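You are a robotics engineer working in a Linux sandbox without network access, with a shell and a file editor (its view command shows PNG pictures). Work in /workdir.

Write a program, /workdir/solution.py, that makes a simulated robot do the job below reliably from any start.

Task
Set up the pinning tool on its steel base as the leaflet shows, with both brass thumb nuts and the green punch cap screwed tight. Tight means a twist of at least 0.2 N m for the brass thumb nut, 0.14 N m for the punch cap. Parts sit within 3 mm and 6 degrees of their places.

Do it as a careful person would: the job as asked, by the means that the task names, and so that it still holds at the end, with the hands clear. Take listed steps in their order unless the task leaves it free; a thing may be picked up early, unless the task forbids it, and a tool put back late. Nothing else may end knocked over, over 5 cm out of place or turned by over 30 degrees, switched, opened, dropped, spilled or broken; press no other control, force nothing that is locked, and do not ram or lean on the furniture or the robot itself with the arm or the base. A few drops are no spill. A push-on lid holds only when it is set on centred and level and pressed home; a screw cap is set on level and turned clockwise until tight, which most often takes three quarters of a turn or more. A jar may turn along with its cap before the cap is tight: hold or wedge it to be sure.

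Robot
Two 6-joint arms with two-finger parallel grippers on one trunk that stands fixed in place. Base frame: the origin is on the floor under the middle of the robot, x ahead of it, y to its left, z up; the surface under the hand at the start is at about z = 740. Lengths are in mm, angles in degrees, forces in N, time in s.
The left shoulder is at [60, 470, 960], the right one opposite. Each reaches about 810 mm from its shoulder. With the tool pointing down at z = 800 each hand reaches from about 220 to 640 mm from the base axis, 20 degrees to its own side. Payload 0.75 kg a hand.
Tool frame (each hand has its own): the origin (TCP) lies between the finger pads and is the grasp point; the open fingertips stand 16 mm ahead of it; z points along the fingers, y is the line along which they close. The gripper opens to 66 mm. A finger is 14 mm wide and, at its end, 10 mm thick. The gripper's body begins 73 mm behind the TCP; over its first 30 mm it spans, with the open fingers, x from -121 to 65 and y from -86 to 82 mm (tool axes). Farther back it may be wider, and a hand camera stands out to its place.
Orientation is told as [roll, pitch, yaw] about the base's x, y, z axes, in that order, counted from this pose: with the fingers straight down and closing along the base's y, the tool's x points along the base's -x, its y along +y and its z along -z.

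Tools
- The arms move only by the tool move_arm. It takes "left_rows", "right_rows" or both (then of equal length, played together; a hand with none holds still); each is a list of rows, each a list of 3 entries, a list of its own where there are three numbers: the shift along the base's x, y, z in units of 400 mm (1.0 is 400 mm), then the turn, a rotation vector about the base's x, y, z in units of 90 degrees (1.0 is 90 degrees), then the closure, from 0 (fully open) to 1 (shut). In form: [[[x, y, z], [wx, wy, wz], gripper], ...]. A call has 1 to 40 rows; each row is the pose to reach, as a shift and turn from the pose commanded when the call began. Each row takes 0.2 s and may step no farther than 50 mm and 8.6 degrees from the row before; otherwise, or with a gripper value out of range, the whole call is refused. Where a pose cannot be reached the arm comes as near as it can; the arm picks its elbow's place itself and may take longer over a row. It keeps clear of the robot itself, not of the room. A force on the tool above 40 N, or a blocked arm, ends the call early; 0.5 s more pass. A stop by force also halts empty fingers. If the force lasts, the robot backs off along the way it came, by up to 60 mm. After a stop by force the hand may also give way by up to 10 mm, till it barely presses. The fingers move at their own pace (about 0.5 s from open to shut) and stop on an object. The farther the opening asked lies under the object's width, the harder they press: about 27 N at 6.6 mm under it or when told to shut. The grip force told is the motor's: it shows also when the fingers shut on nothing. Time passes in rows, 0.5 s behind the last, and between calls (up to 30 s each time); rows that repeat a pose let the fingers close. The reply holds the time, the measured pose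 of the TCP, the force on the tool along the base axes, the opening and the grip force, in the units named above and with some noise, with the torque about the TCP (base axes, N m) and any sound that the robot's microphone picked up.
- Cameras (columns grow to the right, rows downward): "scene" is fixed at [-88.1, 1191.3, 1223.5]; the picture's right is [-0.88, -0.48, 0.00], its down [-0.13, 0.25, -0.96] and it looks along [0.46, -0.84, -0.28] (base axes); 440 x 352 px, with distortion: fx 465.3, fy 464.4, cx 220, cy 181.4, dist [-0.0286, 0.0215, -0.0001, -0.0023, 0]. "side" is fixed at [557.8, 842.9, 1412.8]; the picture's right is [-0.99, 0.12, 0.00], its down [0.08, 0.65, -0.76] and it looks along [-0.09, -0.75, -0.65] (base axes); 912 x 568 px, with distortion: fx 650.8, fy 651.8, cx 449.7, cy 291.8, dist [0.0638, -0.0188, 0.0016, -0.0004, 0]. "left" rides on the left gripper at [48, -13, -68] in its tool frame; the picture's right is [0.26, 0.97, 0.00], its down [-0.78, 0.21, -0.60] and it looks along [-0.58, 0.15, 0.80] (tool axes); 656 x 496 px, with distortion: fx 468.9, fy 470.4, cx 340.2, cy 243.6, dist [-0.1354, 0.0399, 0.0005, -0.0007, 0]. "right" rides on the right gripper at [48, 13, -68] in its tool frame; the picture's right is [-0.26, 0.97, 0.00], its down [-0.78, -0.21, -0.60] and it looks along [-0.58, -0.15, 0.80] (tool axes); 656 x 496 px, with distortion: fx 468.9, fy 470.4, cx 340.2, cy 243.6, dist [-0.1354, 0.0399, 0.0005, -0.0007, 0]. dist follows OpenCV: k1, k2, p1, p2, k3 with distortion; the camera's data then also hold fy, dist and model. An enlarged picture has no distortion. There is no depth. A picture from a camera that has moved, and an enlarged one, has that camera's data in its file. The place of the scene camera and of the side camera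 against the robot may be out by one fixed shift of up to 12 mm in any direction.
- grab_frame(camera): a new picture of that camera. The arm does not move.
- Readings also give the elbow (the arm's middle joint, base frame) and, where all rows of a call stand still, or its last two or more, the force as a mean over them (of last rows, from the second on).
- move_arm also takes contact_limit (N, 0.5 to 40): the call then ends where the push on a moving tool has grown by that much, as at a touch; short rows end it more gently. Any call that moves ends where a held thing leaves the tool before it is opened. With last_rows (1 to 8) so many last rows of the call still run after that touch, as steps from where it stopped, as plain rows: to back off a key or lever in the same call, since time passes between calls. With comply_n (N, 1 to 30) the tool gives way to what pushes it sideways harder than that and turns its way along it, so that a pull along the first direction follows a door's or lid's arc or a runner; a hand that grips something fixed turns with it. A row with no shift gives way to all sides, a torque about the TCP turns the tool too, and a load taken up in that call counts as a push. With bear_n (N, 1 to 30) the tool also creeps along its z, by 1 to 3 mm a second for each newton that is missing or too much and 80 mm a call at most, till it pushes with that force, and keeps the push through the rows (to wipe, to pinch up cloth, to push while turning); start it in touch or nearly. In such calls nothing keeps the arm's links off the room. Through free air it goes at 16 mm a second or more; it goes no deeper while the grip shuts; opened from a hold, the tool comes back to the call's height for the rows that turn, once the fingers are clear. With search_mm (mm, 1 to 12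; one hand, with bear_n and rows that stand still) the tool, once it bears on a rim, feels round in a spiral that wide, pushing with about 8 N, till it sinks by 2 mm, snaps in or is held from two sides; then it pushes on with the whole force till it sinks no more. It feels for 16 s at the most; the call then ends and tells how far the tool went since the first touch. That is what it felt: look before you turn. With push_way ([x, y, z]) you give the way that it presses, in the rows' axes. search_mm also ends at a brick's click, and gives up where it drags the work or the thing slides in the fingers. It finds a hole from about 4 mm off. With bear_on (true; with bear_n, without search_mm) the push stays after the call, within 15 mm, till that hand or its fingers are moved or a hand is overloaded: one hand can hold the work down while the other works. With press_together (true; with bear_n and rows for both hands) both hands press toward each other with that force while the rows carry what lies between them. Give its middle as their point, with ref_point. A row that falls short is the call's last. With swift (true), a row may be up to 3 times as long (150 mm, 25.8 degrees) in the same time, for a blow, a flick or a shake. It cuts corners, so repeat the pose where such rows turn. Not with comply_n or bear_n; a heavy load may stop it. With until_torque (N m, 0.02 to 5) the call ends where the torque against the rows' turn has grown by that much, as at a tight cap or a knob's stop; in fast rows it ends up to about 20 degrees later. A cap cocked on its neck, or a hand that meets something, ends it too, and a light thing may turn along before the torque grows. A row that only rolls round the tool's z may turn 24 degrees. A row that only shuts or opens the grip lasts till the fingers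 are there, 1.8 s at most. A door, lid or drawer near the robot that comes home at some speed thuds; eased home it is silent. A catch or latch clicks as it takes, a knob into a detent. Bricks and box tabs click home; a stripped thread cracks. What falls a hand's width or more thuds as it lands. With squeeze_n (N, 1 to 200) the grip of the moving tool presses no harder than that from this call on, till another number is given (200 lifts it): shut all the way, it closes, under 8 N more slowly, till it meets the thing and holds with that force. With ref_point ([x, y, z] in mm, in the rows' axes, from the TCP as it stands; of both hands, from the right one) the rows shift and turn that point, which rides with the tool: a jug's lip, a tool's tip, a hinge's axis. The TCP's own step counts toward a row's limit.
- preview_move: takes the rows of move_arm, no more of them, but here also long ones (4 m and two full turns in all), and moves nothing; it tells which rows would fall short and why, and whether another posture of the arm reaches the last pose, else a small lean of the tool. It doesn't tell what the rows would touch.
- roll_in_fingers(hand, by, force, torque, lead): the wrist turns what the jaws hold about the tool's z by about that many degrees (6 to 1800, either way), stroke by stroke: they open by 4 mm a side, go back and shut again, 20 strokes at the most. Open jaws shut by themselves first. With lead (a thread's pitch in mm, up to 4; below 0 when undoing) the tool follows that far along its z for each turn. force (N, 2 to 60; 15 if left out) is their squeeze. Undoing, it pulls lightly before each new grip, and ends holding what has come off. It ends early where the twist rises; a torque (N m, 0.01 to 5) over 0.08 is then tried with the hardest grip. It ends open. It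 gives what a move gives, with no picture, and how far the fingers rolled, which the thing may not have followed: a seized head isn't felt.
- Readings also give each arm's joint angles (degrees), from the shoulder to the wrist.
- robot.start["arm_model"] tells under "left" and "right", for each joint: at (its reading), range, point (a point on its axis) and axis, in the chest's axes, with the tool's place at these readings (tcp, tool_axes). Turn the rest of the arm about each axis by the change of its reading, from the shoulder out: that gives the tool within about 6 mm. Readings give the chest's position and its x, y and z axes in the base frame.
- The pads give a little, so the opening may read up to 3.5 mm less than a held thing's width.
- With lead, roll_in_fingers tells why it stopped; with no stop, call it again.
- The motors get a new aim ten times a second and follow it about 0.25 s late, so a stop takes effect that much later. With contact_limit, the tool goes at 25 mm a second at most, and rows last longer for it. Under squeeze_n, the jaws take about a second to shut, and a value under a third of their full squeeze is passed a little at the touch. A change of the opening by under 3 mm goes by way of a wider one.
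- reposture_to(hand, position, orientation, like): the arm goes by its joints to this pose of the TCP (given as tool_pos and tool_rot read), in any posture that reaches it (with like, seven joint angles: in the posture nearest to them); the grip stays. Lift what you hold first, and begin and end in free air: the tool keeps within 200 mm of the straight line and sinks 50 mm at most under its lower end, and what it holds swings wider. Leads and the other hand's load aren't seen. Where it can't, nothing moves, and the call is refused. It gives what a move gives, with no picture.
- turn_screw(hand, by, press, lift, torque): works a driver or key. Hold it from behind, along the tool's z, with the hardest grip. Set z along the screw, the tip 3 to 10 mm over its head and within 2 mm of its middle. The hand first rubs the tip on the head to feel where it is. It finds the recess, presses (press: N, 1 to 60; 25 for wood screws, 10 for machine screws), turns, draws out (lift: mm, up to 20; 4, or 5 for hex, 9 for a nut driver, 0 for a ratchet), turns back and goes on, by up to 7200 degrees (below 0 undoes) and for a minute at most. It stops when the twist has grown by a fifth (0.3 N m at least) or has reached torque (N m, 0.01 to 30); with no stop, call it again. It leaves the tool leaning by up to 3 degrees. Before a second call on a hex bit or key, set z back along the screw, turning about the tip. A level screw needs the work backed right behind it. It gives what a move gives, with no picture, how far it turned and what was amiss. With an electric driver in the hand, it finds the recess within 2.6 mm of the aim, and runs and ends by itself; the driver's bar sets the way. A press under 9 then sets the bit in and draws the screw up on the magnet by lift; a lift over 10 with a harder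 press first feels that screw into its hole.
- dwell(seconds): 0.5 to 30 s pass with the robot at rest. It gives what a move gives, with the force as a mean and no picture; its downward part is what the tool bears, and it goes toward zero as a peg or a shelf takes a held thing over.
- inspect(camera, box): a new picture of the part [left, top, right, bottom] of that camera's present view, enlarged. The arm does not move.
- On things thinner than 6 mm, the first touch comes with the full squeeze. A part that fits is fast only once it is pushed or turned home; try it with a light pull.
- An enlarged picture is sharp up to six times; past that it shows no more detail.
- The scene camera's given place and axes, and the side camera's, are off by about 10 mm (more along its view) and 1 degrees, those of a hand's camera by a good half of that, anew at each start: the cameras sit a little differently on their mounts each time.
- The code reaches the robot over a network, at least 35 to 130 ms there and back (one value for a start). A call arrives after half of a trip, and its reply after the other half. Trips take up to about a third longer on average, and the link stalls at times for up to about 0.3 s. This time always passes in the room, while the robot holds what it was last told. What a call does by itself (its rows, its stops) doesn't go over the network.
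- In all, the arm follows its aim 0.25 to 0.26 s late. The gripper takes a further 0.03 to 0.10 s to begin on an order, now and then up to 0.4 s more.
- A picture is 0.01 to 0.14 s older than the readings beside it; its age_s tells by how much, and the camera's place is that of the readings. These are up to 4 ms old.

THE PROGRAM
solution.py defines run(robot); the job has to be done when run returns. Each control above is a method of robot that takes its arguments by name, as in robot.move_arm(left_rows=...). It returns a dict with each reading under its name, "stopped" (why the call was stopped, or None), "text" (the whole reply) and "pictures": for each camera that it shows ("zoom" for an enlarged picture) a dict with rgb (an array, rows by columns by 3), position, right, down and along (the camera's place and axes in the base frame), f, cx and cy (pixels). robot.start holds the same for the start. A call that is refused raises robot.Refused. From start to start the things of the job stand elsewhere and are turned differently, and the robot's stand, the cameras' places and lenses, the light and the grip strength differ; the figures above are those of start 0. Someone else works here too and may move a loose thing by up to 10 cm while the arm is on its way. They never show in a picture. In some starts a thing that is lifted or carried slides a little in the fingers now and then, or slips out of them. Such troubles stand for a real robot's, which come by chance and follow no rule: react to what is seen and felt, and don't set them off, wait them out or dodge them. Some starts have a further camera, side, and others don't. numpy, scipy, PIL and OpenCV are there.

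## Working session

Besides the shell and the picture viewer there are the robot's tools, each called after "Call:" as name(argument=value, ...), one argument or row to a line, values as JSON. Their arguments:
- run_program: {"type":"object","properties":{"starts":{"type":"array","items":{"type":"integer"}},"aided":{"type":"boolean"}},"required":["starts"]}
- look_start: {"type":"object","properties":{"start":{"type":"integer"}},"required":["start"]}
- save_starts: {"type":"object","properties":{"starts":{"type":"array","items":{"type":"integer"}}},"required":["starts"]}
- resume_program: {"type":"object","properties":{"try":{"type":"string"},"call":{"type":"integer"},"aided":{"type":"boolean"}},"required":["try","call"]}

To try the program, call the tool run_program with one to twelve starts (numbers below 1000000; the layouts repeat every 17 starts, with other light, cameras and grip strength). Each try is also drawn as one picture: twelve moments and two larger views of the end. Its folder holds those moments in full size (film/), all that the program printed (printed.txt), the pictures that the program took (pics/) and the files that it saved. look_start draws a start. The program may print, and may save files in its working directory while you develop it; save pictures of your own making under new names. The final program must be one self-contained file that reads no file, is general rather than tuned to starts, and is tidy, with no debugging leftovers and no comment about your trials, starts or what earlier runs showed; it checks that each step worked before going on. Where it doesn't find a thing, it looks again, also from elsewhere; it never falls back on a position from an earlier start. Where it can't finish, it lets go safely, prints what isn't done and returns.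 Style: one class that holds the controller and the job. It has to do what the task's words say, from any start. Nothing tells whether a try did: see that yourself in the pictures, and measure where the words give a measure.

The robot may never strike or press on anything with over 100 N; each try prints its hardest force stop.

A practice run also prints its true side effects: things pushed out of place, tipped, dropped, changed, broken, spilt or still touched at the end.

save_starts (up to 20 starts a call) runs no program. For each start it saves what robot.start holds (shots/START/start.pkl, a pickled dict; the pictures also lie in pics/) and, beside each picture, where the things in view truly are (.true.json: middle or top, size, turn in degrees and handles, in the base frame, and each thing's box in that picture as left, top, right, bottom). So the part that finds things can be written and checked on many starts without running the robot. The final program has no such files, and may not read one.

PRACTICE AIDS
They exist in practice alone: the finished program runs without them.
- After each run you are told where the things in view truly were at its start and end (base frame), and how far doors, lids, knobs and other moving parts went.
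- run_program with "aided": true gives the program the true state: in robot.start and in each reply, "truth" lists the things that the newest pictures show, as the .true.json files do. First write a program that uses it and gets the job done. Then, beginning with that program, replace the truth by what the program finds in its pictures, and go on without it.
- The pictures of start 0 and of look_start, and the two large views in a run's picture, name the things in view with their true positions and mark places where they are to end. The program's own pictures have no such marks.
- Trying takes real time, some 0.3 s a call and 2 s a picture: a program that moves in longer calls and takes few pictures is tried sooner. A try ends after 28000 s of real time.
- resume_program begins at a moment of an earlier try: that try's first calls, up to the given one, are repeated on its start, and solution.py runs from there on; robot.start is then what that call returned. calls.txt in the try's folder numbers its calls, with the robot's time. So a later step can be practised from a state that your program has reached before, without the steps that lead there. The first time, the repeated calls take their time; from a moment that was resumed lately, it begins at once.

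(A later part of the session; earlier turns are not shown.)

View /workdir/v/a.png

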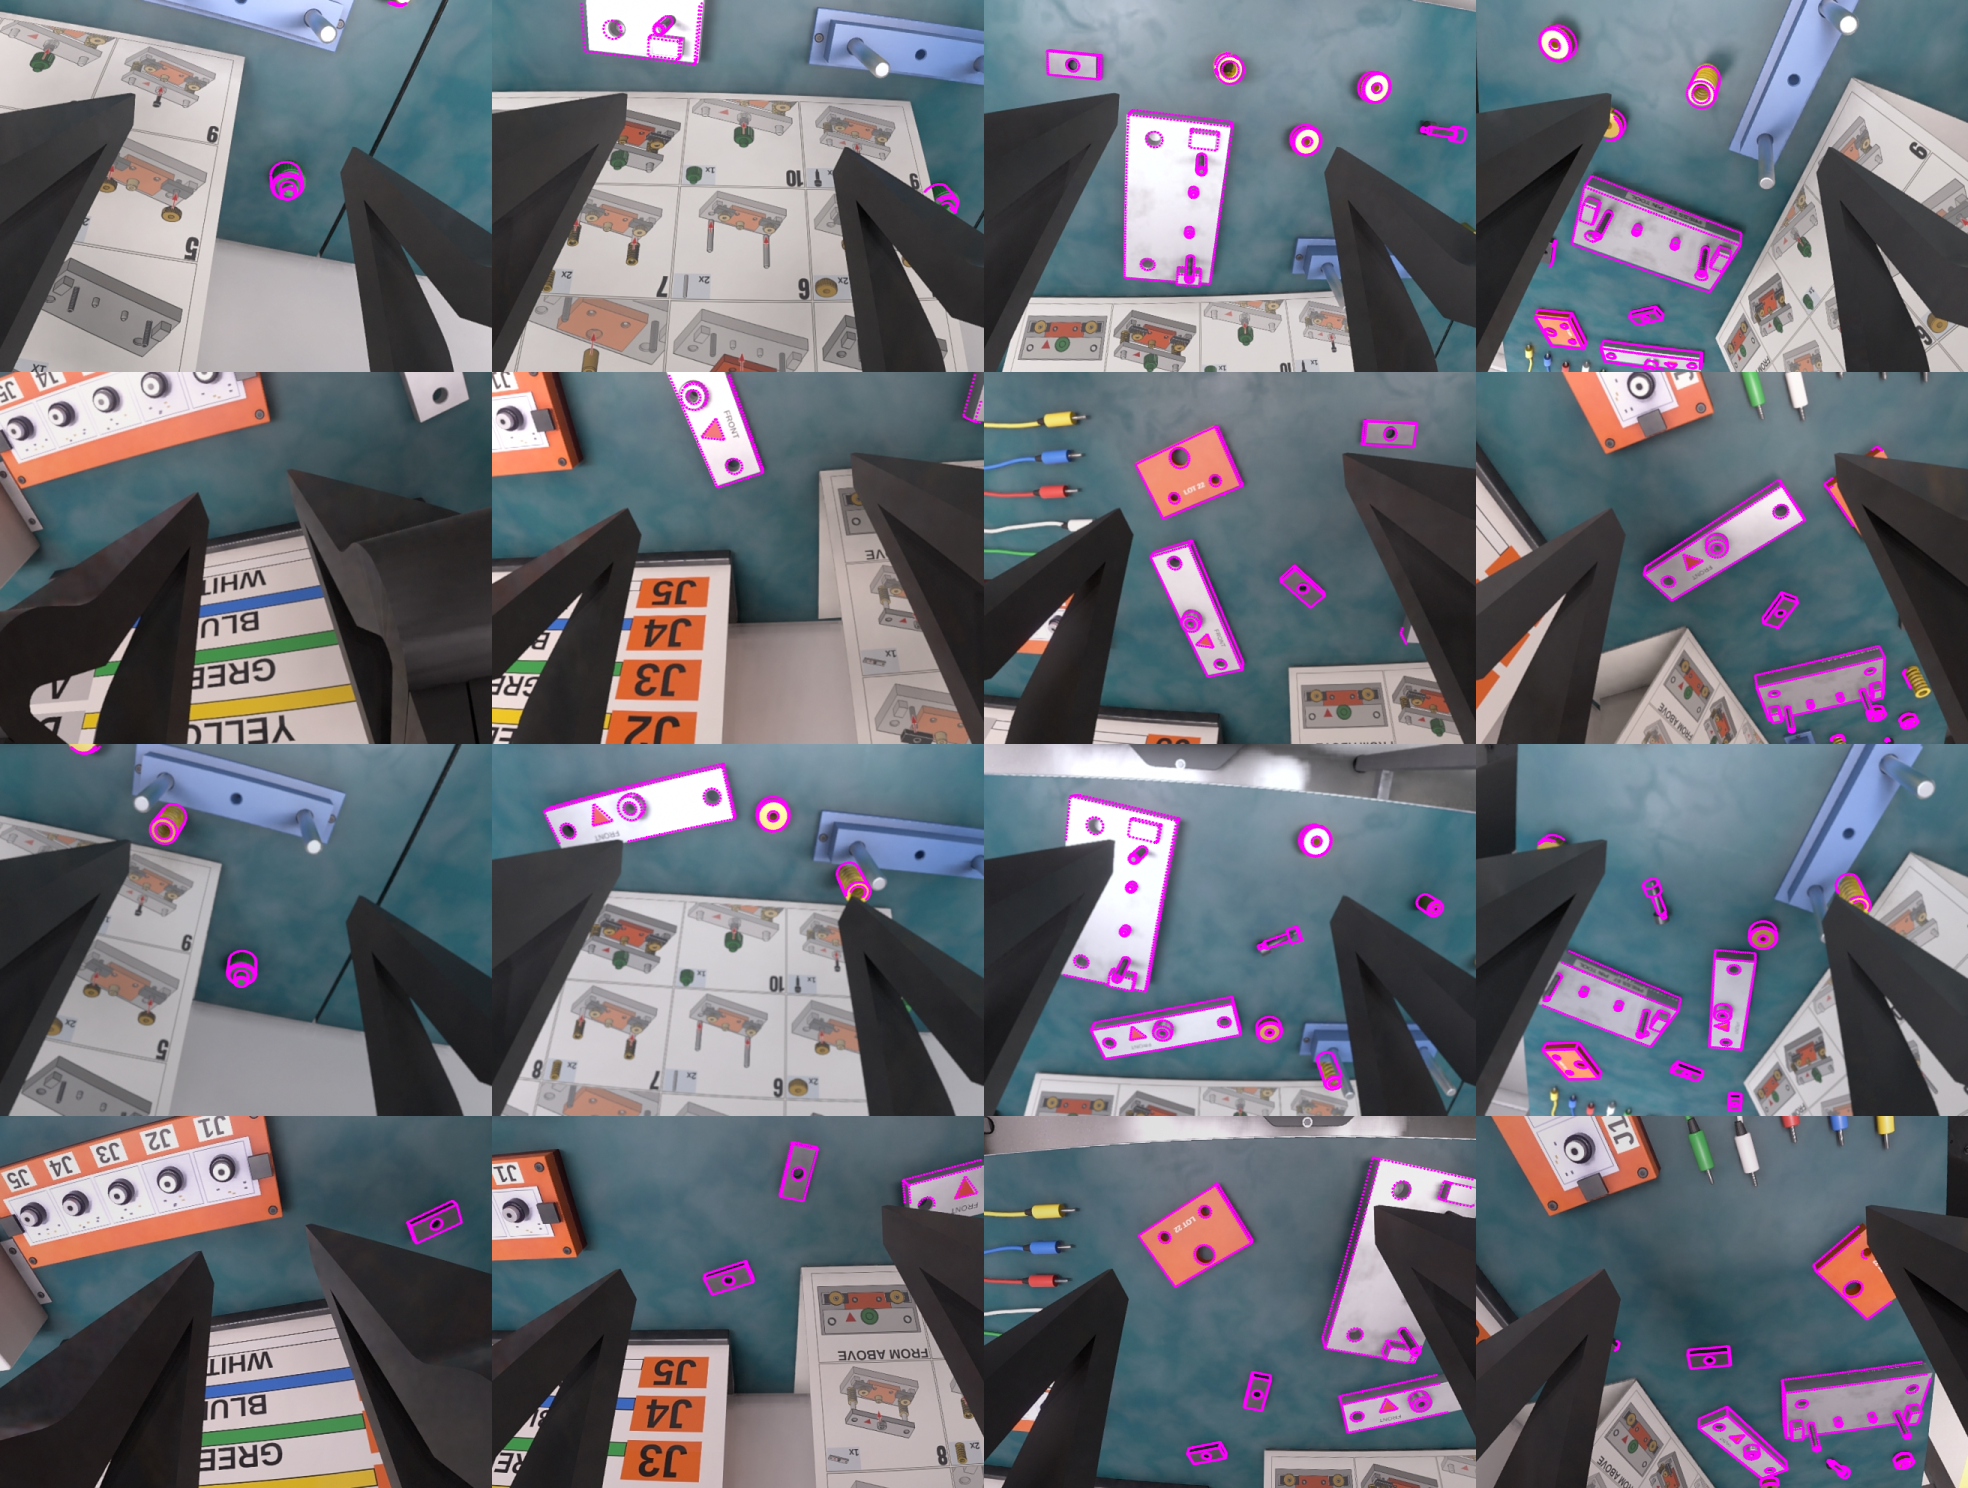

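```bash
cd /workdir && ls && wc -l src/*.py && cat src/a_head.py src/b_shapes.py
```

```text
dev
main.py
pics
runs
shots
solution.py
src
start0
v
  119 src/a_head.py
  156 src/b_shapes.py
  193 src/c_pictures.py
  234 src/d_job.py
  702 total
"""Sets up the pinning tool on its base, guided by the two hand cameras.

Known shapes are fitted to the edges in the pictures. One Kalman filter holds the pose of
every thing together with the errors of the joints and of the camera mounts. Each part is
picked up, measured in the fingers, brought over its place, felt in and checked.
Lengths are in mm; angles are in radians unless a name or a comment says degrees.
"""
from types import SimpleNamespace as Record

import cv2
import numpy as np

DEG = np.pi / 180
HANDS = ("left", "right")
X, Y, Z = np.eye(3)

# ---------------------------------------------------------------- rigid motions


def rot(vector):
    return cv2.Rodrigues(np.array(vector, float))[0]


def unrot(matrix):
    return cv2.Rodrigues(np.ascontiguousarray(matrix))[0].ravel()


def pose(position=(0, 0, 0), turn=(0, 0, 0)):
    T = np.eye(4)
    T[:3, :3], T[:3, 3] = rot(turn), position
    return T


def spin(axis, degrees):
    return pose(turn=axis * degrees * DEG)


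def twist(six):
    return pose(six[:3], six[3:])


def untwist(T):
    return np.r_[T[:3, 3], unrot(T[:3, :3])]


def inv(T):
    return np.linalg.inv(T)


def apply(T, points):
    return points @ np.swapaxes(T[..., :3, :3], -1, -2) + T[..., None, :3, 3]


def adjoint(T):
    R = T[:3, :3]
    return np.block([[R, np.cross(T[:3, 3], R.T).T], [np.zeros((3, 3)), R]])


def spread(shift, rise, tilt, turn):
    """Covariance of a pose: sideways, along z, tilt and turn about z (degrees)."""
    return np.diag(np.square([shift, shift, rise, tilt * DEG, tilt * DEG, turn * DEG]))


def norm(vectors):
    return np.linalg.norm(vectors, axis=-1)


# ---------------------------------------------------------------- the arms

SHOULDER = {"left": np.array([60.0, 470.0, 960.0]), "right": np.array([60.0, -470.0, 960.0])}
UPPER_ARM, FOREARM, WRIST = np.array([59.55, 0, 300]), 300.0, 199.74
JOINT_AXES = (Z, Y, Y, Z, Y, Z)
JOINT_LOW = np.radians([-110, -60, 29, -100, 12, -165])
JOINT_HIGH = np.radians([110, 66, 165, 100, 121, 165])
SLACK = np.radians([0.25, 0.65, 0.42, 0.1, 0.06, 0.22])
OPEN = 66.0
FINGERTIP = 16.0
DOWN = np.diag([-1.0, 1, -1, 1])


def chain(hand, q):
    """The tool's pose, and a point on and the direction of each joint's axis."""
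    T, points, axes = pose(SHOULDER[hand]), [], []
    for angle, axis, link in zip(q, JOINT_AXES, (0 * Z, 0 * Z, UPPER_ARM, FOREARM * Z, 0 * Z, 0 * Z)):
        T = T @ pose(link, axis * angle)
        points.append(T[:3, 3])
        axes.append(T[:3, :3] @ axis)
    return T @ pose(WRIST * Z), np.array(points), np.array(axes)


def forward(hand, q):
    return chain(hand, q)[0]


def inverse(hand, T):
    """Joint angles for one tool pose or a stack of them; out of reach gives a straight arm."""
    R = T[..., :3, :3]
    wrist = T[..., :3, 3] - WRIST * R[..., 2] - SHOULDER[hand]
    upper, kink = norm(UPPER_ARM), np.arctan2(UPPER_ARM[0], UPPER_ARM[2])
    waist = np.arctan2(wrist[..., 1], wrist[..., 0])
    bend = np.arccos(np.clip((norm(wrist) ** 2 - upper**2 - FOREARM**2) / (2 * upper * FOREARM), -1, 1))
    lean = np.arctan2(norm(wrist[..., :2]), wrist[..., 2])
    lean = lean - np.arctan2(FOREARM * np.sin(bend), upper + FOREARM * np.cos(bend))
    cw, sw, cp, sp = np.cos(waist), np.sin(waist), np.cos(lean + bend), np.sin(lean + bend)
    axes = np.array([[cw * cp, sw * cp, -sp], [-sw, cw, 0 * cw], [cw * sp, sw * sp, cp]])
    M = np.moveaxis(axes, (0, 1), (-2, -1)) @ R
    return np.stack([waist, lean - kink, bend + kink, np.arctan2(M[..., 1, 2], M[..., 0, 2]),
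                     np.arccos(np.clip(M[..., 2, 2], -1, 1)), np.arctan2(M[..., 2, 1], -M[..., 2, 0])], -1)


def within_limits(q):
    return ((q > JOINT_LOW) & (q < JOINT_HIGH)).all(-1)


def pointing_down(position, yaw, lean=0):
    """Tool pose with the camera on the side opposite to the direction yaw (degrees)."""
    return pose(position) @ spin(Z, yaw) @ spin(Y, -lean) @ DOWN


# ---------------------------------------------------------------- shapes


def shape(boxes=(), turned=(), holes=(), lines=(), step=1.5):
    """Edges and solids of a thing.

    boxes: (x, y, length, width, bottom, top); turned: (x, y, [(radius, z), ...]) from the
    bottom up; holes: (x, y, radius, z, 1 on top or -1 below); lines: polylines facing up.
    An edge point is (place, its stretch of the edge, the normals of its two faces).
    """
    edges, flanks, solids = [], [], []

    def line(a, b, first, second):
        count = max(2, round(norm(b - a) / step))
        edges.extend([*(a + (b - a) * (i + 0.5) / count), *((b - a) / count), *first, *second] for i in range(count))

    def circle(x, y, radius, z, first, second):
        count = max(16, round(2 * np.pi * radius / step))
        for angle in np.arange(count) * 2 * np.pi / count:
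            out = np.array([np.cos(angle), np.sin(angle), 0])
            edges.append([*([x, y, z] + radius * out), *(np.cross(Z, out) * 2 * np.pi * radius / count),
                          *(first[0] * out + first[1] * Z), *(second[0] * out + second[1] * Z)])

    for x, y, length, width, bottom, top in boxes:
        middle, half = np.array([x, y, (bottom + top) / 2]), np.array([length, width, top - bottom]) / 2
        solids.append([0, *middle, *half])
        for along, u, v in ((X, Y, Z), (Y, Z, X), (Z, X, Y)):
            for a, b in ((u, v), (u, -v), (-u, v), (-u, -v)):
                line(middle + half * (a + b - along), middle + half * (a + b + along), a, b)
    for x, y, profile in turned:
        points = np.array([(0, profile[0][1]), *profile, (0, profile[-1][1])], float)
        runs = np.diff(points, axis=0)
        normals = np.c_[runs[:, 1], -runs[:, 0]] / norm(runs)[:, None]
        for i in range(1, len(runs)):
            circle(x, y, *points[i], normals[i - 1], normals[i])
            if runs[i, 1] > 0:
                radius, count = min(points[i:i + 2, 0]), max(1, round(runs[i, 1] / step))
                solids.append([1, x, y, points[i:i + 2, 1].mean(), radius, radius, runs[i, 1] / 2])
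                flanks.extend([x, y, *(points[i] + runs[i] * (k + 0.5) / count), *(runs[i] / count)]
                              for k in range(count))
    for x, y, radius, z, up in holes:
        circle(x, y, radius, z, (0, up), (0, up))
    for polyline in lines:
        for a, b in zip(polyline, polyline[1:]):
            line(np.array(a, float), np.array(b, float), Z, Z)
    edges, solids = np.array(edges), np.array(solids)
    low, high = edges[:, :3].min(0), edges[:, :3].max(0)
    return Record(edges=edges, flanks=np.reshape(flanks, (-1, 6)), solids=solids, round=not boxes,
                  middle=(low + high) / 2, size=high - low, radius=norm(edges[:, :3] - (low + high) / 2).max())


def both_sides(x, *rest):
    return [(-x, *rest), (x, *rest)]


def through(holes, thickness):
    return [(*hole, z, up) for hole in holes for z, up in ((0, -1), (thickness, 1))]


SHAPES = {
    "base": shape([(0, 0, 176, 92, 0, 20), *both_sides(75, -22, 14, 24, 20, 32)],
                  both_sides(56, -22, [(3.9, 20), (3.9, 54.3), (2.9, 56)])
                  + both_sides(22, -18, [(4, 20), (4, 27.7), (2.2, 29.7)]),
                  both_sides(68, 22, 7.2, 20, 1), step=3),
    "rack": shape([(0, 0, 176, 40, 0, 4), (0, 0, 146, 26, 4, 24)], holes=[(0, 0, 5.3, 24, 1)], step=3),
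    "leaflet": shape([(0, 160, 420, 320, -3, 0)], step=8),
    "nest": shape([(0, 0, 84, 58, 0, 12)], holes=through([*both_sides(22, -15, 5.2), (0, 17, 9.2)], 12), step=2),
    "bush": shape(turned=[(0, 0, [(7, 0), (8, 1), (8, 23), (7, 24)])], holes=through([(0, 0, 3)], 24)),
    "clamp": shape([(0, 0, 44, 20, 0, 9)], holes=through([(0, 0, 5.4)], 9)),
    "nut": shape(turned=[(0, 0, [(8, 0), (8, 4), (13.8, 4), (13.8, 14), (13, 15)])],
                 holes=through([(0, 0, 4.45)], 15)),
    "pillar": shape(turned=[(0, 0, [(4.5, 0), (6, 1.5), (6, 83.5), (4.5, 85)])]),
    "spring": shape(turned=[(0, 0, [(10.9, 0), (10.9, 40)])], holes=through([(0, 0, 6.75)], 40)),
    "bar": shape([(0, 0, 164, 44, 0, 14)], [(0, -8, [(10, 14), (10, 24)])],
                 through(both_sides(68, 0, 7), 14) + [(0, -8, 5.3, 24, 1)],
                 [[(23, 0.7, 14), (42.7, 0.7, 14), (34, -17.4, 14), (23, 0.7, 14)]], step=2.5),
    "punch": shape(turned=[(0, 0, [(2, 0), (2, 4.9), (3.9, 7.8), (3.9, 34), (7.4, 34), (7.4, 44)])]),
    "cap": shape(turned=[(0, 0, [(15.8, 0), (15.8, 22), (14, 24), (7.4, 24), (7.4, 34), (6.2, 35)])]),
}


def finger_corners(width, side):
    """The four corners at a finger's tip and the four 38 mm behind them, in the tool's frame."""
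    sections = ((16.1, 8.3, -1.85, -0.07, 1.52), (-22, 15.2, -16.3, 4.08, 19.53))
    return np.array([[(x, side * (width / 2 + y), z)
                      for x, y in ((front, inner), (front, outer), (back, outer), (back, inner))]
                     for z, front, back, inner, outer in sections])


def finger_outline(width, hand):
    """The fingers' outline as their own camera sees it, in the form of a shape."""
    rows = []
    for side in (-1, 1):
        tip, root = finger_corners(width, side)
        lines = [(tip[1], root[1], 20), (tip[0], tip[1], 2)]
        if width > 45 or (side > 0) == (hand == "left"):
            lines += [(tip[3], root[3], 20), (tip[0], tip[3], 6)]
        rows += [[*(a + (b - a) * (i + 0.5) / count), *((b - a) / count), *X, *X]
                 for a, b, count in lines for i in range(count)]
    return Record(edges=np.array(rows), flanks=np.zeros((0, 6)), solids=np.zeros((0, 7)), middle=0 * Z)


def behind_fingers(width, eye, points, margin=0.8):
    """Which of the points (tool frame) the fingers hide from the eye."""
    covered = np.zeros(len(points), bool)
    for side in (-1, 1):
        wedge = finger_corners(width, side)
        root = np.array([[(x, side * (width / 2 + y), z) for x, y in ((r, 3), (r, 60), (-r, 60), (-r, 3))]
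                         for z, r in ((-23, 17), (-50, 33))])
        for tip, base in (wedge, root):
            normals = np.vstack([np.cross(base - tip, np.roll(base, 1, 0) - base), Z])
            anchors = np.vstack([tip, tip[0]])
            normals *= np.sign(((anchors - base.mean(0)) * normals).sum(1))[:, None] / norm(normals)[:, None]
            gap, rate = ((anchors - eye) * normals).sum(1) + margin, (points - eye) @ normals.T + 1e-9
            enter = np.where(rate < 0, gap / rate, 0).max(1)
            covered |= enter < np.minimum(np.where(rate > 0, gap / rate, 1).min(1), 1)
    return covered


def hidden(solids, eye, points, margin=-0.25):
    """Which of the points the boxes and upright cylinders hide from the eye."""
    ray = (points - eye)[:, None] + 1e-9
    start, half, is_round = eye - solids[:, 1:4], solids[:, 4:] + margin, solids[:, 0] > 0
    a, b = (-half - start) / ray, (half - start) / ray
    near, far = np.minimum(a, b), np.maximum(a, b)
    square, cross = (ray[..., :2] ** 2).sum(-1), (ray[..., :2] * start[:, :2]).sum(-1)
    root = np.sqrt(np.maximum(cross**2 - square * ((start[:, :2] ** 2).sum(1) - half[:, 0] ** 2), 0))
    enter = np.maximum(near[..., 2], np.where(is_round, (-cross - root) / square, near[..., :2].max(-1)))
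    leave = np.minimum(far[..., 2], np.where(is_round, (root - cross) / square, far[..., :2].min(-1)))
    return ((enter < leave) & (leave > 0) & (enter < 1)).any(1)


def distance(solids, points):
    """Signed distance from each point to the nearest of the solids."""
    offset = np.abs(points[..., None, :] - solids[:, 1:4])
    radial = np.stack([norm(offset[..., :2]), 0 * offset[..., 2], offset[..., 2]], -1)
    beyond = np.where(solids[:, :1] > 0, radial, offset) - solids[:, 4:]
    return (norm(np.maximum(beyond, 0)) + np.minimum(beyond.max(-1), 0)).min(-1)


def outline(form, eye):
    """Points of the edges and of the silhouette seen from the eye, and their stretches."""
    edges = form.edges
    sight = (eye - edges[:, :3]) / norm(eye - edges[:, :3])[:, None]
    edges = edges[((sight * edges[:, 6:9]).sum(1) > 0.03) | ((sight * edges[:, 9:]).sum(1) > 0.03), :6]
    x, y, radius, z, widen, rise = form.flanks.T
    cosine = (radius + widen / rise * (eye[2] - z)) / (np.hypot(eye[0] - x, eye[1] - y) + 1e-9)
    for side in (-1, 1):
        angle = np.arctan2(eye[1] - y, eye[0] - x) + side * np.arccos(np.clip(cosine, -1, 1))
        c, s = np.cos(angle), np.sin(angle)
        flank = np.c_[x + radius * c, y + radius * s, z, widen * c, widen * s, rise]
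        edges = np.vstack([edges, flank[np.abs(cosine) < 0.95]])
    edges = edges[~hidden(form.solids, eye, edges[:, :3])]
    return edges[:, :3], edges[:, 3:]
```

```bash
cd /workdir && cat src/c_pictures.py src/d_job.py
```

```text
# ---------------------------------------------------------------- pictures


def camera_pose(picture):
    left, _, right = np.linalg.svd(np.array([picture["right"], picture["down"], picture["along"]], float).T)
    T = pose(picture["position"])
    T[:3, :3] = left @ right
    return T


def edge_field(rgb):
    """The colour structure tensor, scaled by the local brightness."""
    image = cv2.GaussianBlur(rgb.astype(np.float32), (0, 0), 0.8)
    gx, gy = cv2.Scharr(image, -1, 1, 0) / 32, cv2.Scharr(image, -1, 0, 1) / 32
    total = np.ones((1, 3), np.float32)
    scale = (cv2.GaussianBlur(cv2.transform(image, total / 3), (0, 0), 8) + 40) ** -2
    return cv2.merge([cv2.transform(product, total) * scale for product in (gx * gx, gx * gy, gy * gy)])


def project(view, points):
    plane = points[..., :2] / np.maximum(points[..., 2:], 1.0)
    a, b = plane[..., 0], plane[..., 1]
    k1, k2, p1, p2 = view.dist[:4]
    r2 = np.minimum(a * a + b * b, 2.0)
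    gain = 1 + k1 * r2 + k2 * r2 * r2
    bent = [a * gain + 2 * p1 * a * b + p2 * (r2 + 2 * a * a), b * gain + p1 * (r2 + 2 * b * b) + 2 * p2 * a * b]
    return np.stack(bent, -1) * view.focal + view.centre


def rays(view, pixels):
    points = np.c_[(pixels - view.centre) / view.focal, np.ones(len(pixels))]
    for _ in range(6):
        points[:, :2] += (pixels - project(view, points)) / view.focal
    return points


def in_picture(view, pixels, border=3):
    return ((pixels > border) & (pixels < np.array(view.rgb.shape[1::-1]) - 1 - border)).all(-1)


def edge_strength(view, pixels, normals, interpolation=cv2.INTER_CUBIC):
    """Contrast across the given normals at pixels of the form (edge point, sample, 2)."""
    field = cv2.remap(view.field, pixels.astype(np.float32), None, interpolation)
    a, b = normals[..., :1], normals[..., 1:]
    across = field[..., 0] * a * a + 2 * field[..., 1] * a * b + field[..., 2] * b * b
    return np.sqrt(np.maximum(3 * across - 2 * (field[..., 0] + field[..., 2]), 0))


def nearby_edges(view, pixels, normals, reach):
    """Offsets and qualities of the four strongest edges along each normal."""
    steps = np.arange(-reach - 1, reach + 1.01, 0.5)
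    strength = edge_strength(view, pixels[:, None] + steps[:, None] * normals[:, None], normals)
    before, middle, after = strength[:, :-2], strength[:, 1:-1], strength[:, 2:]
    peaks = np.where((middle > before) & (middle >= after), middle, 0)
    best = np.argsort(-peaks, 1)[:, :4]
    before, peaks, after = (np.take_along_axis(array, best, 1) for array in (before, peaks, after))
    fine = 0.25 * (before - after) / np.minimum(before - 2 * peaks + after, -1e-9) * (peaks > 0)
    return steps[1:-1][best] + fine, np.clip((peaks - 0.012) / 0.05, 0, 1)


def trace(view, form, C, covered):
    """The outline of a shape at the camera-frame pose C, as far as the picture can show it."""
    points, stretches = outline(form, inv(C)[:3, 3])
    seen = apply(C, points)
    pixels = project(view, seen)
    tangents = project(view, apply(C, points + stretches)) - pixels
    lengths = norm(tangents) + 1e-9
    keep = in_picture(view, pixels) & (seen[:, 2] > 20)
    keep[keep] = ~covered(seen[keep])
    normals = np.c_[tangents[:, 1], -tangents[:, 0]] / lengths[:, None]
    return Record(points=points[keep], pixels=pixels[keep], normals=normals[keep], lengths=lengths[keep],
                  share=keep.sum() / max(len(keep), 1))


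def pixel_rates(view, C, line):
    """How far each outline point moves along its normal for a twist of the shape."""
    seen = apply(C, line.points)
    rates = np.stack([((project(view, seen + 0.05 * axis) - line.pixels) * line.normals).sum(1) / 0.05
                      for axis in C[:3, :3].T], 1)
    return np.c_[rates, np.cross(line.points, rates)]


def coarse_offsets(view, line, rates, covariance, window):
    """Searches shifts and the two next likeliest deformations for the best lie of an outline."""
    values, vectors = np.linalg.eigh(covariance)
    modes = rates @ vectors * np.sqrt(np.maximum(values, 0))
    modes -= line.normals @ np.linalg.lstsq(line.normals, modes, rcond=None)[0]
    modes, sizes, _ = np.linalg.svd(modes / np.sqrt(len(modes)), full_matrices=False)
    modes *= np.sqrt(len(modes))
    amounts = [np.linspace(-2.2, 2.2, 2 * min(int(size / 1.5), 5) + 1) * size * (size > 1.5) for size in sizes[:2]]
    steps = np.arange(-window, window + 1, max(2, window / 22))
    shifts = np.stack(np.meshgrid(steps, steps), -1).reshape(-1, 2)
    every = slice(None, None, len(modes) // 70 + 1)
    soft = Record(field=cv2.GaussianBlur(view.field, (0, 0), 1.8) * 2) if window > 25 else view
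    best = (-1, None)
    for bend in (a * modes[:, 0] + b * modes[:, 1] for a in amounts[0] for b in amounts[1]):
        pixels = (line.pixels + bend[:, None] * line.normals)[every, None] + shifts
        strength = np.minimum(edge_strength(soft, pixels, line.normals[every], cv2.INTER_LINEAR) / 0.07, 1)
        support = np.average(strength, 0, line.lengths[every]) - 0.05 * norm(shifts) / window
        if support.max() > best[0]:
            best = (support.max(), bend + line.normals @ shifts[support.argmax()])
    return best[1]


def fit(view, form, expected, covariance, covered):
    """Fits a shape to the edges near its expected camera-frame pose; None if it is out of sight."""
    C, line = expected, trace(view, form, expected, covered)
    if len(line.points) < 12:
        return None
    rates = pixel_rates(view, C, line)
    reach = np.clip(2.5 * np.sqrt(np.percentile(((rates @ covariance) * rates).sum(1), 80)), 3, 80)
    if reach > 8:
        wanted = coarse_offsets(view, line, rates, covariance, reach)
        C = C @ twist(np.linalg.solve(covariance @ rates.T @ rates + np.eye(6), covariance @ rates.T @ wanted))
        reach = np.clip(np.ptp(line.pixels, axis=0).max() / 12, 4, min(reach, 16))
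    for reach in np.geomspace(reach, 2, 2 + int(reach > 4) + int(reach > 8)):
        line = trace(view, form, C, covered)
        if len(line.points) < 12:
            return None
        offsets, quality = nearby_edges(view, line.pixels, line.normals, reach)
        rates, moved, step = pixel_rates(view, C, line), untwist(inv(expected) @ C), np.zeros(6)
        for scale in np.geomspace(reach * 0.6, max(reach * 0.25, 0.6), 6):
            miss = offsets - (rates @ step)[:, None]
            belief = quality * np.exp(-0.5 * (miss / scale) ** 2)
            belief /= belief.sum(1, keepdims=True) + 0.25
            # Errors of neighbouring edge points are alike: 10 pixels of edge count as one reading.
            weighted = rates.T * np.minimum(line.lengths / 10, 1) / scale**2
            information = (weighted * belief.sum(1)) @ rates
            pull = weighted @ (belief * offsets).sum(1) + information @ moved
            step = np.linalg.solve(covariance @ information + np.eye(6), covariance @ pull) - moved
        C = C @ twist(step)
    support = (quality * np.exp(-0.5 * (miss / 0.9) ** 2)).max(1)
    return Record(pose=C, score=np.average(support, weights=line.lengths), share=line.share, line=line,
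                  length=line.lengths.sum(), information=information, pull=pull)


def edge_pixels(view):
    """The crests of the picture's edges, and a neighbour along the edge for each."""
    xx, xy, yy = cv2.split(view.field)
    strength = np.sqrt(np.hypot(xx - yy, 2 * xy))
    rows, columns = np.nonzero(strength[2:-2, 2:-2] > 0.028)
    rows, columns = rows + 2, columns + 2
    angle = 0.5 * np.arctan2(2 * xy[rows, columns], (xx - yy)[rows, columns])
    du, dv = np.round(np.cos(angle)).astype(int), np.round(np.sin(angle)).astype(int)
    crest = strength[rows, columns] > np.maximum(strength[rows + dv, columns + du], strength[rows - dv, columns - du])
    pixels = np.c_[columns, rows][crest].astype(float)
    return pixels, pixels + np.c_[-np.sin(angle), np.cos(angle)][crest]


HUES = {"orange": (-15, 27), "yellow": (27, 75), "green": (75, 165), "mat": (165, 208), "blue": (208, 255)}


def colour_masks(rgb):
    hue, saturation, value = cv2.split(cv2.cvtColor(cv2.blur(rgb, (2, 2)).astype(np.float32), cv2.COLOR_RGB2HSV))
    hue = (hue + 15) % 360 - 15
    vivid = (saturation > 0.24) & (saturation * value > 11)
    masks = {name: vivid & (hue >= low) & (hue < high) for name, (low, high) in HUES.items()}
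    masks["grey"] = ~vivid
    return masks


def vote(form, rest, edges, count):
    """The likeliest table poses of a shape, by letting level edges vote for its place and turn."""
    points, stretches = outline(form, apply(inv(rest), np.array([[1.0, 2, 3000]]))[0])
    points, stretches = apply(rest, points), stretches @ rest[:3, :3].T
    level = np.abs(stretches[:, 2]) < 0.2 * norm(stretches)
    every = slice(None, None, level.sum() // 70 + 1)
    points, stretches = points[level][every], stretches[level][every]
    cell = np.clip(form.radius / 18, 2.5, 5)
    turns = 1 if form.round and abs(rest[2, 2]) > 0.9 else int(np.clip(form.radius * 1.5, 36, 72))
    hits = edges.foot[:, None] + edges.slope[:, None] * points[:, 2:]
    yaw = edges.angle[:, None] - np.arctan2(stretches[:, 1], stretches[:, 0])
    arm = (points[:, 0] + 1j * points[:, 1]) * np.exp(1j * yaw)
    arm = np.stack([arm.real, arm.imag], -1)
    low = edges.foot.min(0) - 30
    size = ((edges.foot.max(0) + 30 - low) / cell).astype(int) + 1
    weights, tally = edges.length[:, None] * norm(stretches), np.zeros(turns * size.prod(), np.float32)
    for centres, angles in ((hits - arm, yaw), (hits + arm, yaw + np.pi)):
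        index = np.round((centres - low) / cell).astype(int)
        inside = ((index >= 0) & (index < size)).all(-1)
        flat = (np.round(angles / (2 * np.pi) * turns).astype(int) % turns * size[0] + index[..., 0]) * size[1]
        np.add.at(tally, (flat + index[..., 1])[inside], weights[inside].astype(np.float32))
    tally = np.array([cv2.GaussianBlur(layer, (3, 3), 0) for layer in tally.reshape(turns, *size)])
    tally += 0.5 * (np.roll(tally, 1, 0) + np.roll(tally, -1, 0))
    found = []
    for _ in range(count):
        k, i, j = np.unravel_index(tally.argmax(), tally.shape)
        found.append(pose([*(low + cell * np.array([i, j])), 0]) @ spin(Z, 360 * k / turns) @ rest)
        near = round(max(8, form.radius / 4) / cell)
        tally[np.arange(k - 3, k + 4) % turns, max(i - near, 0):i + near + 1, max(j - near, 0):j + near + 1] = 0
    return found


# ---------------------------------------------------------------- the job

KINDS = {"leaflet": (1, "grey"), "rack": (1, "blue"), "base": (1, "grey"), "nest": (1, "orange"),
         "bar": (1, "grey"), "spring": (2, "yellow"), "cap": (1, "green"), "nut": (2, "yellow"),
         "bush": (1, "yellow"), "clamp": (2, "grey"), "punch": (1, "grey"), "pillar": (2, "grey")}
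UPRIGHT = np.eye(4)
RESTS = {"leaflet": [spin(X, 54)], "punch": [pose([-22, 0, 2]) @ spin(Y, 81.5)]}


class Trouble(Exception):
    """A step did not go as planned."""


class PinningToolJob:
    """Controller for both arms, the estimate of the scene, and the steps of the leaflet."""

    def __init__(self, robot):
        self.robot = robot
        self.table = 740.0
        self.arms = {}
        for index, hand in enumerate(HANDS):
            tool = self.tool_reading(robot.start, hand)
            mount = inv(tool) @ camera_pose(robot.start["pictures"][hand])
            q = inverse(hand, tool)
            self.arms[hand] = Record(q=q, command=q, bias=np.zeros(6), side=np.zeros(6), closure=0.0, width=OPEN,
                                     told_mount=mount, mount=mount, offset=np.zeros(6), wander=np.zeros(6),
                                     q_seen=q, slot=1 + 18 * index, held=None)
        self.things = [Record(kind=kind, form=SHAPES[kind], pose=None, holder=None, placed=False, misses=0)
                       for kind, (count, _) in KINDS.items() for _ in range(count)]
        for index, thing in enumerate(self.things):
            thing.slot = slice(37 + 6 * index, 43 + 6 * index)
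        self.reset_covariance()

    @staticmethod
    def tool_reading(reply, hand):
        roll, pitch, yaw = reply[hand + "_tool_rot"]
        return pose(reply[hand + "_tool_pos"]) @ spin(Z, yaw) @ spin(Y, pitch) @ spin(X, roll) @ DOWN

    # ------------------------------------------------------------ the estimate

    def reset_covariance(self):
        """State: table height; per arm joint offsets, their wander and the camera mount; all things."""
        arm = np.r_[np.radians([1.5, 1.2, 1.2, 3, 2, 2]), [0.06 * DEG] * 6, [0.4] * 3, [0.15 * DEG] * 3]
        self.covariance = np.diag(np.r_[2, arm, arm, np.zeros(6 * len(self.things))] ** 2)
        for thing in self.known():
            self.put(thing, thing.pose, spread(30, 0.1, 0.1, 5))

    def known(self, kind=None):
        return [thing for thing in self.things if thing.pose is not None and kind in (None, thing.kind)]

    def put(self, thing, T, covariance):
        """Gives a thing a new pose, with an uncertainty told along the world's axes."""
        thing.pose, thing.misses = T, 0
        own = adjoint(pose(turn=-unrot(T[:3, :3])))
        rates = np.eye(len(self.covariance))
        rates[thing.slot] = 0
        rates[thing.slot, 0] = own[:, 2]
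        self.covariance = rates @ self.covariance @ rates.T
        self.covariance[thing.slot, thing.slot] += own @ covariance @ own.T

    def tool(self, hand, q=None):
        """Where the tool truly is at these joint readings."""
        arm = self.arms[hand]
        return forward(hand, (arm.q if q is None else q) + arm.offset + arm.wander)

    def camera(self, view):
        """The camera's pose, and how its error depends on the state."""
        arm = self.arms[view.hand]
        tool, points, axes = chain(view.hand, view.q + arm.offset + arm.wander)
        T = tool @ arm.mount
        joints = adjoint(inv(T)) @ np.c_[np.cross(points, axes), axes].T
        rates = np.zeros((6, len(self.covariance)))
        rates[:, arm.slot:arm.slot + 18] = np.c_[joints, joints, np.eye(6)]
        return T, rates

    def correct(self, rates, result):
        """Kalman update with the information that a fit has gained."""
        shared = self.covariance @ rates.T
        gain = shared @ inv(np.eye(6) + result.information @ rates @ shared)
        change = gain @ result.pull
        self.covariance -= gain @ result.information @ shared.T
        self.covariance = (self.covariance + self.covariance.T) / 2
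        self.table += change[0]
        for arm in self.arms.values():
            offset, wander, mount = change[arm.slot:arm.slot + 18].reshape(3, 6)
            arm.offset, arm.wander, arm.mount = arm.offset + offset, arm.wander + wander, arm.mount @ twist(mount)
        for thing in self.known():
            thing.pose = thing.pose @ twist(change[thing.slot])

    def let_wander(self, view):
        """Part of the joints' error is new after a change of posture."""
        arm = self.arms[view.hand]
        kept = 0.9 * np.exp(-norm(view.q - arm.q_seen) / (30 * DEG))
        part = slice(arm.slot + 6, arm.slot + 12)
        self.covariance[part] *= kept
        self.covariance[:, part] *= kept
        self.covariance[part, part] += (1 - kept**2) * (0.06 * DEG) ** 2 * np.eye(6)
        arm.wander, arm.q_seen = arm.wander * kept, view.q

    # ------------------------------------------------------------ seeing

    def make_view(self, hand, picture):
        arm = self.arms[hand]
        return Record(hand=hand, width=arm.width, q=inverse(hand, camera_pose(picture) @ inv(arm.told_mount)),
                      rgb=picture["rgb"], field=edge_field(picture["rgb"]), colours=colour_masks(picture["rgb"]),
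                      focal=np.array([picture["f"], picture.get("fy", picture["f"])]),
                      centre=np.array([picture["cx"], picture["cy"]]), dist=picture.get("dist", np.zeros(5)))

    def cover(self, view, apart=None, margin=0.5):
        """A test of which camera-frame points lie behind the fingers or behind other things."""
        mount, camera = self.arms[view.hand].mount, self.camera(view)[0]
        others = [(thing.form, inv(thing.pose) @ (mount if thing.holder else camera)) for thing in self.known()
                  if thing is not apart and thing.holder in (None, view.hand)]

        def covered(points):
            result = behind_fingers(view.width, mount[:3, 3], apply(mount, points), margin + 0.3)
            for form, T in others:
                local, eye = apply(T, points), T[:3, 3]
                near = norm(np.cross(local - eye, form.middle - eye)) < (form.radius + 4) * norm(local - eye)
                if near.any():
                    result[near] |= hidden(form.solids, eye, local[near], margin)
            return result
        return covered

    def measure(self, view, thing, extra=np.zeros((6, 6))):
        """Fits a known thing in a view, with some extra uncertainty along its own axes."""
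        camera, camera_rates = self.camera(view)
        C = inv(camera) @ thing.pose
        rates = -adjoint(inv(C)) @ camera_rates
        rates[:, thing.slot] += np.eye(6)
        result = self.sight(view, thing, C, rates @ self.covariance @ rates.T + extra)
        if result is not None:
            result.rates = rates
        return result

    def sight(self, view, thing, C, covariance):
        """The fit of a thing's shape, or None if too little of it can be in view."""
        middle = apply(C, thing.form.middle[None])[0]
        if (np.abs(middle[:2]) > middle[2] * np.array([0.9, 0.65]) + 1.4 * thing.form.radius).any():
            return None
        result = fit(view, thing.form, C, covariance, self.cover(view, thing))
        return result if result and result.length > 60 and (result.share > 0.3 or result.length > 400) else None

    def colour_share(self, view, kind, result):
        pixels = result.line.pixels
        inner = np.vstack([pixels + (pixels.mean(0) - pixels) * depth for depth in (0.1, 0.25)]).round().astype(int)
        return view.colours[KINDS[kind][1]][inner[:, 1], inner[:, 0]].mean()

    def absorb(self, view):
        """Refines the estimate with every known thing that the view shows."""
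        self.let_wander(view)
        results = {}
        for thing in sorted(self.known(), key=lambda thing: (thing.kind == "leaflet", -thing.form.radius)):
            result = self.measure(view, thing)
            if result is not None:
                results[thing.slot.start] = result
                if result.score > 0.5:
                    self.correct(result.rates, result)
        return results

    def calibrate_mount(self, views):
        """Finds how a camera sits on its hand from the outline of the fingers."""
        arm = self.arms[views[0].hand]
        doubt = adjoint(arm.told_mount) @ spread(5.5, 5.5, 0.6, 0.6) @ adjoint(arm.told_mount).T
        best = (0, arm.told_mount)
        for first in range(len(views)):
            C, covariance, scores = inv(arm.told_mount), doubt, []
            for view in views[first:] + views[:first]:
                result = fit(view, finger_outline(view.width, view.hand), C, covariance,
                             lambda points: np.zeros(len(points), bool))
                scores.append(result.score if result else 0)
                if scores[-1] > 0.6:
                    C, covariance = result.pose, inv(inv(covariance) + 0.2 * result.information)
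            best = max(best, (np.mean(scores), inv(C)), key=lambda entry: entry[0])
            if min(scores) > 0.75:
                break
        arm.mount = best[1]
        return best[0]

    def loose_edges(self, views):
        """Edges near the mat that no known thing explains, as rays and directions over the table."""
        rows = []
        for view in views:
            pixels, neighbours = edge_pixels(view)
            near_mat = cv2.blur(view.colours["mat"].astype(np.float32), (151, 151)) > 0.01
            keep = near_mat[pixels[:, 1].astype(int), pixels[:, 0].astype(int)] & (np.arange(len(pixels)) % 2 == 0)
            camera = self.camera(view)[0]
            ray, beside = rays(view, pixels[keep]), rays(view, neighbours[keep])
            way = ray @ camera[:3, :3].T
            depth = (self.table - camera[2, 3]) / np.minimum(way[:, 2], -0.05)
            foot = camera[:2, 3] + way[:, :2] * depth[:, None]
            along = np.cross(np.cross(ray, beside) @ camera[:3, :3].T, Z)
            keep = (depth < 600) & ~self.cover(view, margin=2.0)(ray * depth[:, None])
            keep &= (np.abs(foot - [520, 80]) < [380, 640]).all(1)
            rows.append(np.c_[foot, way[:, :2] / way[:, 2:], np.arctan2(along[:, 1], along[:, 0]), depth][keep])
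        rows = np.vstack(rows)
        rows = rows[::len(rows) // 9000 + 1]
        return Record(foot=rows[:, :2], slope=rows[:, 2:4], angle=rows[:, 4], length=np.sqrt(rows[:, 5]))


    def judge(self, thing, T, views):
        """Tries a pose for a thing in several views; gives the support for it and the refined pose."""
        own = adjoint(pose(turn=-unrot(T[:3, :3])))
        extent = 25 if thing.kind == "leaflet" else 3
        covariance = own @ spread(extent, 0.1, 0.1, min(8, 250 / thing.form.radius)) @ own.T
        scores, weights, colours = [], [], []
        for view in sorted(views, key=lambda view: norm(self.camera(view)[0][:3, 3] - T[:3, 3])):
            camera, rates = self.camera(view)
            C = inv(camera) @ T
            rates = adjoint(inv(C)) @ rates
            noise = rates @ self.covariance @ rates.T
            result = self.sight(view, thing, C, covariance + noise)
            if result is None or (not scores and result.share < 0.4):
                continue
            scores.append(result.score)
            weights.append(result.share * np.sqrt(result.length))
            colours.append(self.colour_share(view, thing.kind, result))
            if result.score > 0.45:
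                step = covariance @ inv(np.eye(6) + result.information @ (covariance + noise))
                T, covariance = T @ twist(step @ result.pull), covariance - step @ result.information @ covariance
            if len(scores) == 6 or (len(scores) == 2 and max(scores) < 0.4):
                break
        if not scores:
            return Record(thing=thing, pose=T, score=0, views=0, colour=0)
        return Record(thing=thing, pose=T, score=np.average(scores, weights=weights), views=len(scores),
                      colour=np.average(colours, weights=weights))

    def candidates(self, thing, views, edges, count):
        if len(edges.foot) < 10:
            return []
        return [self.judge(thing, pose(self.table * Z) @ T, views)
                for rest in RESTS.get(thing.kind, [UPRIGHT]) for T in vote(thing.form, rest, edges, count)]
```

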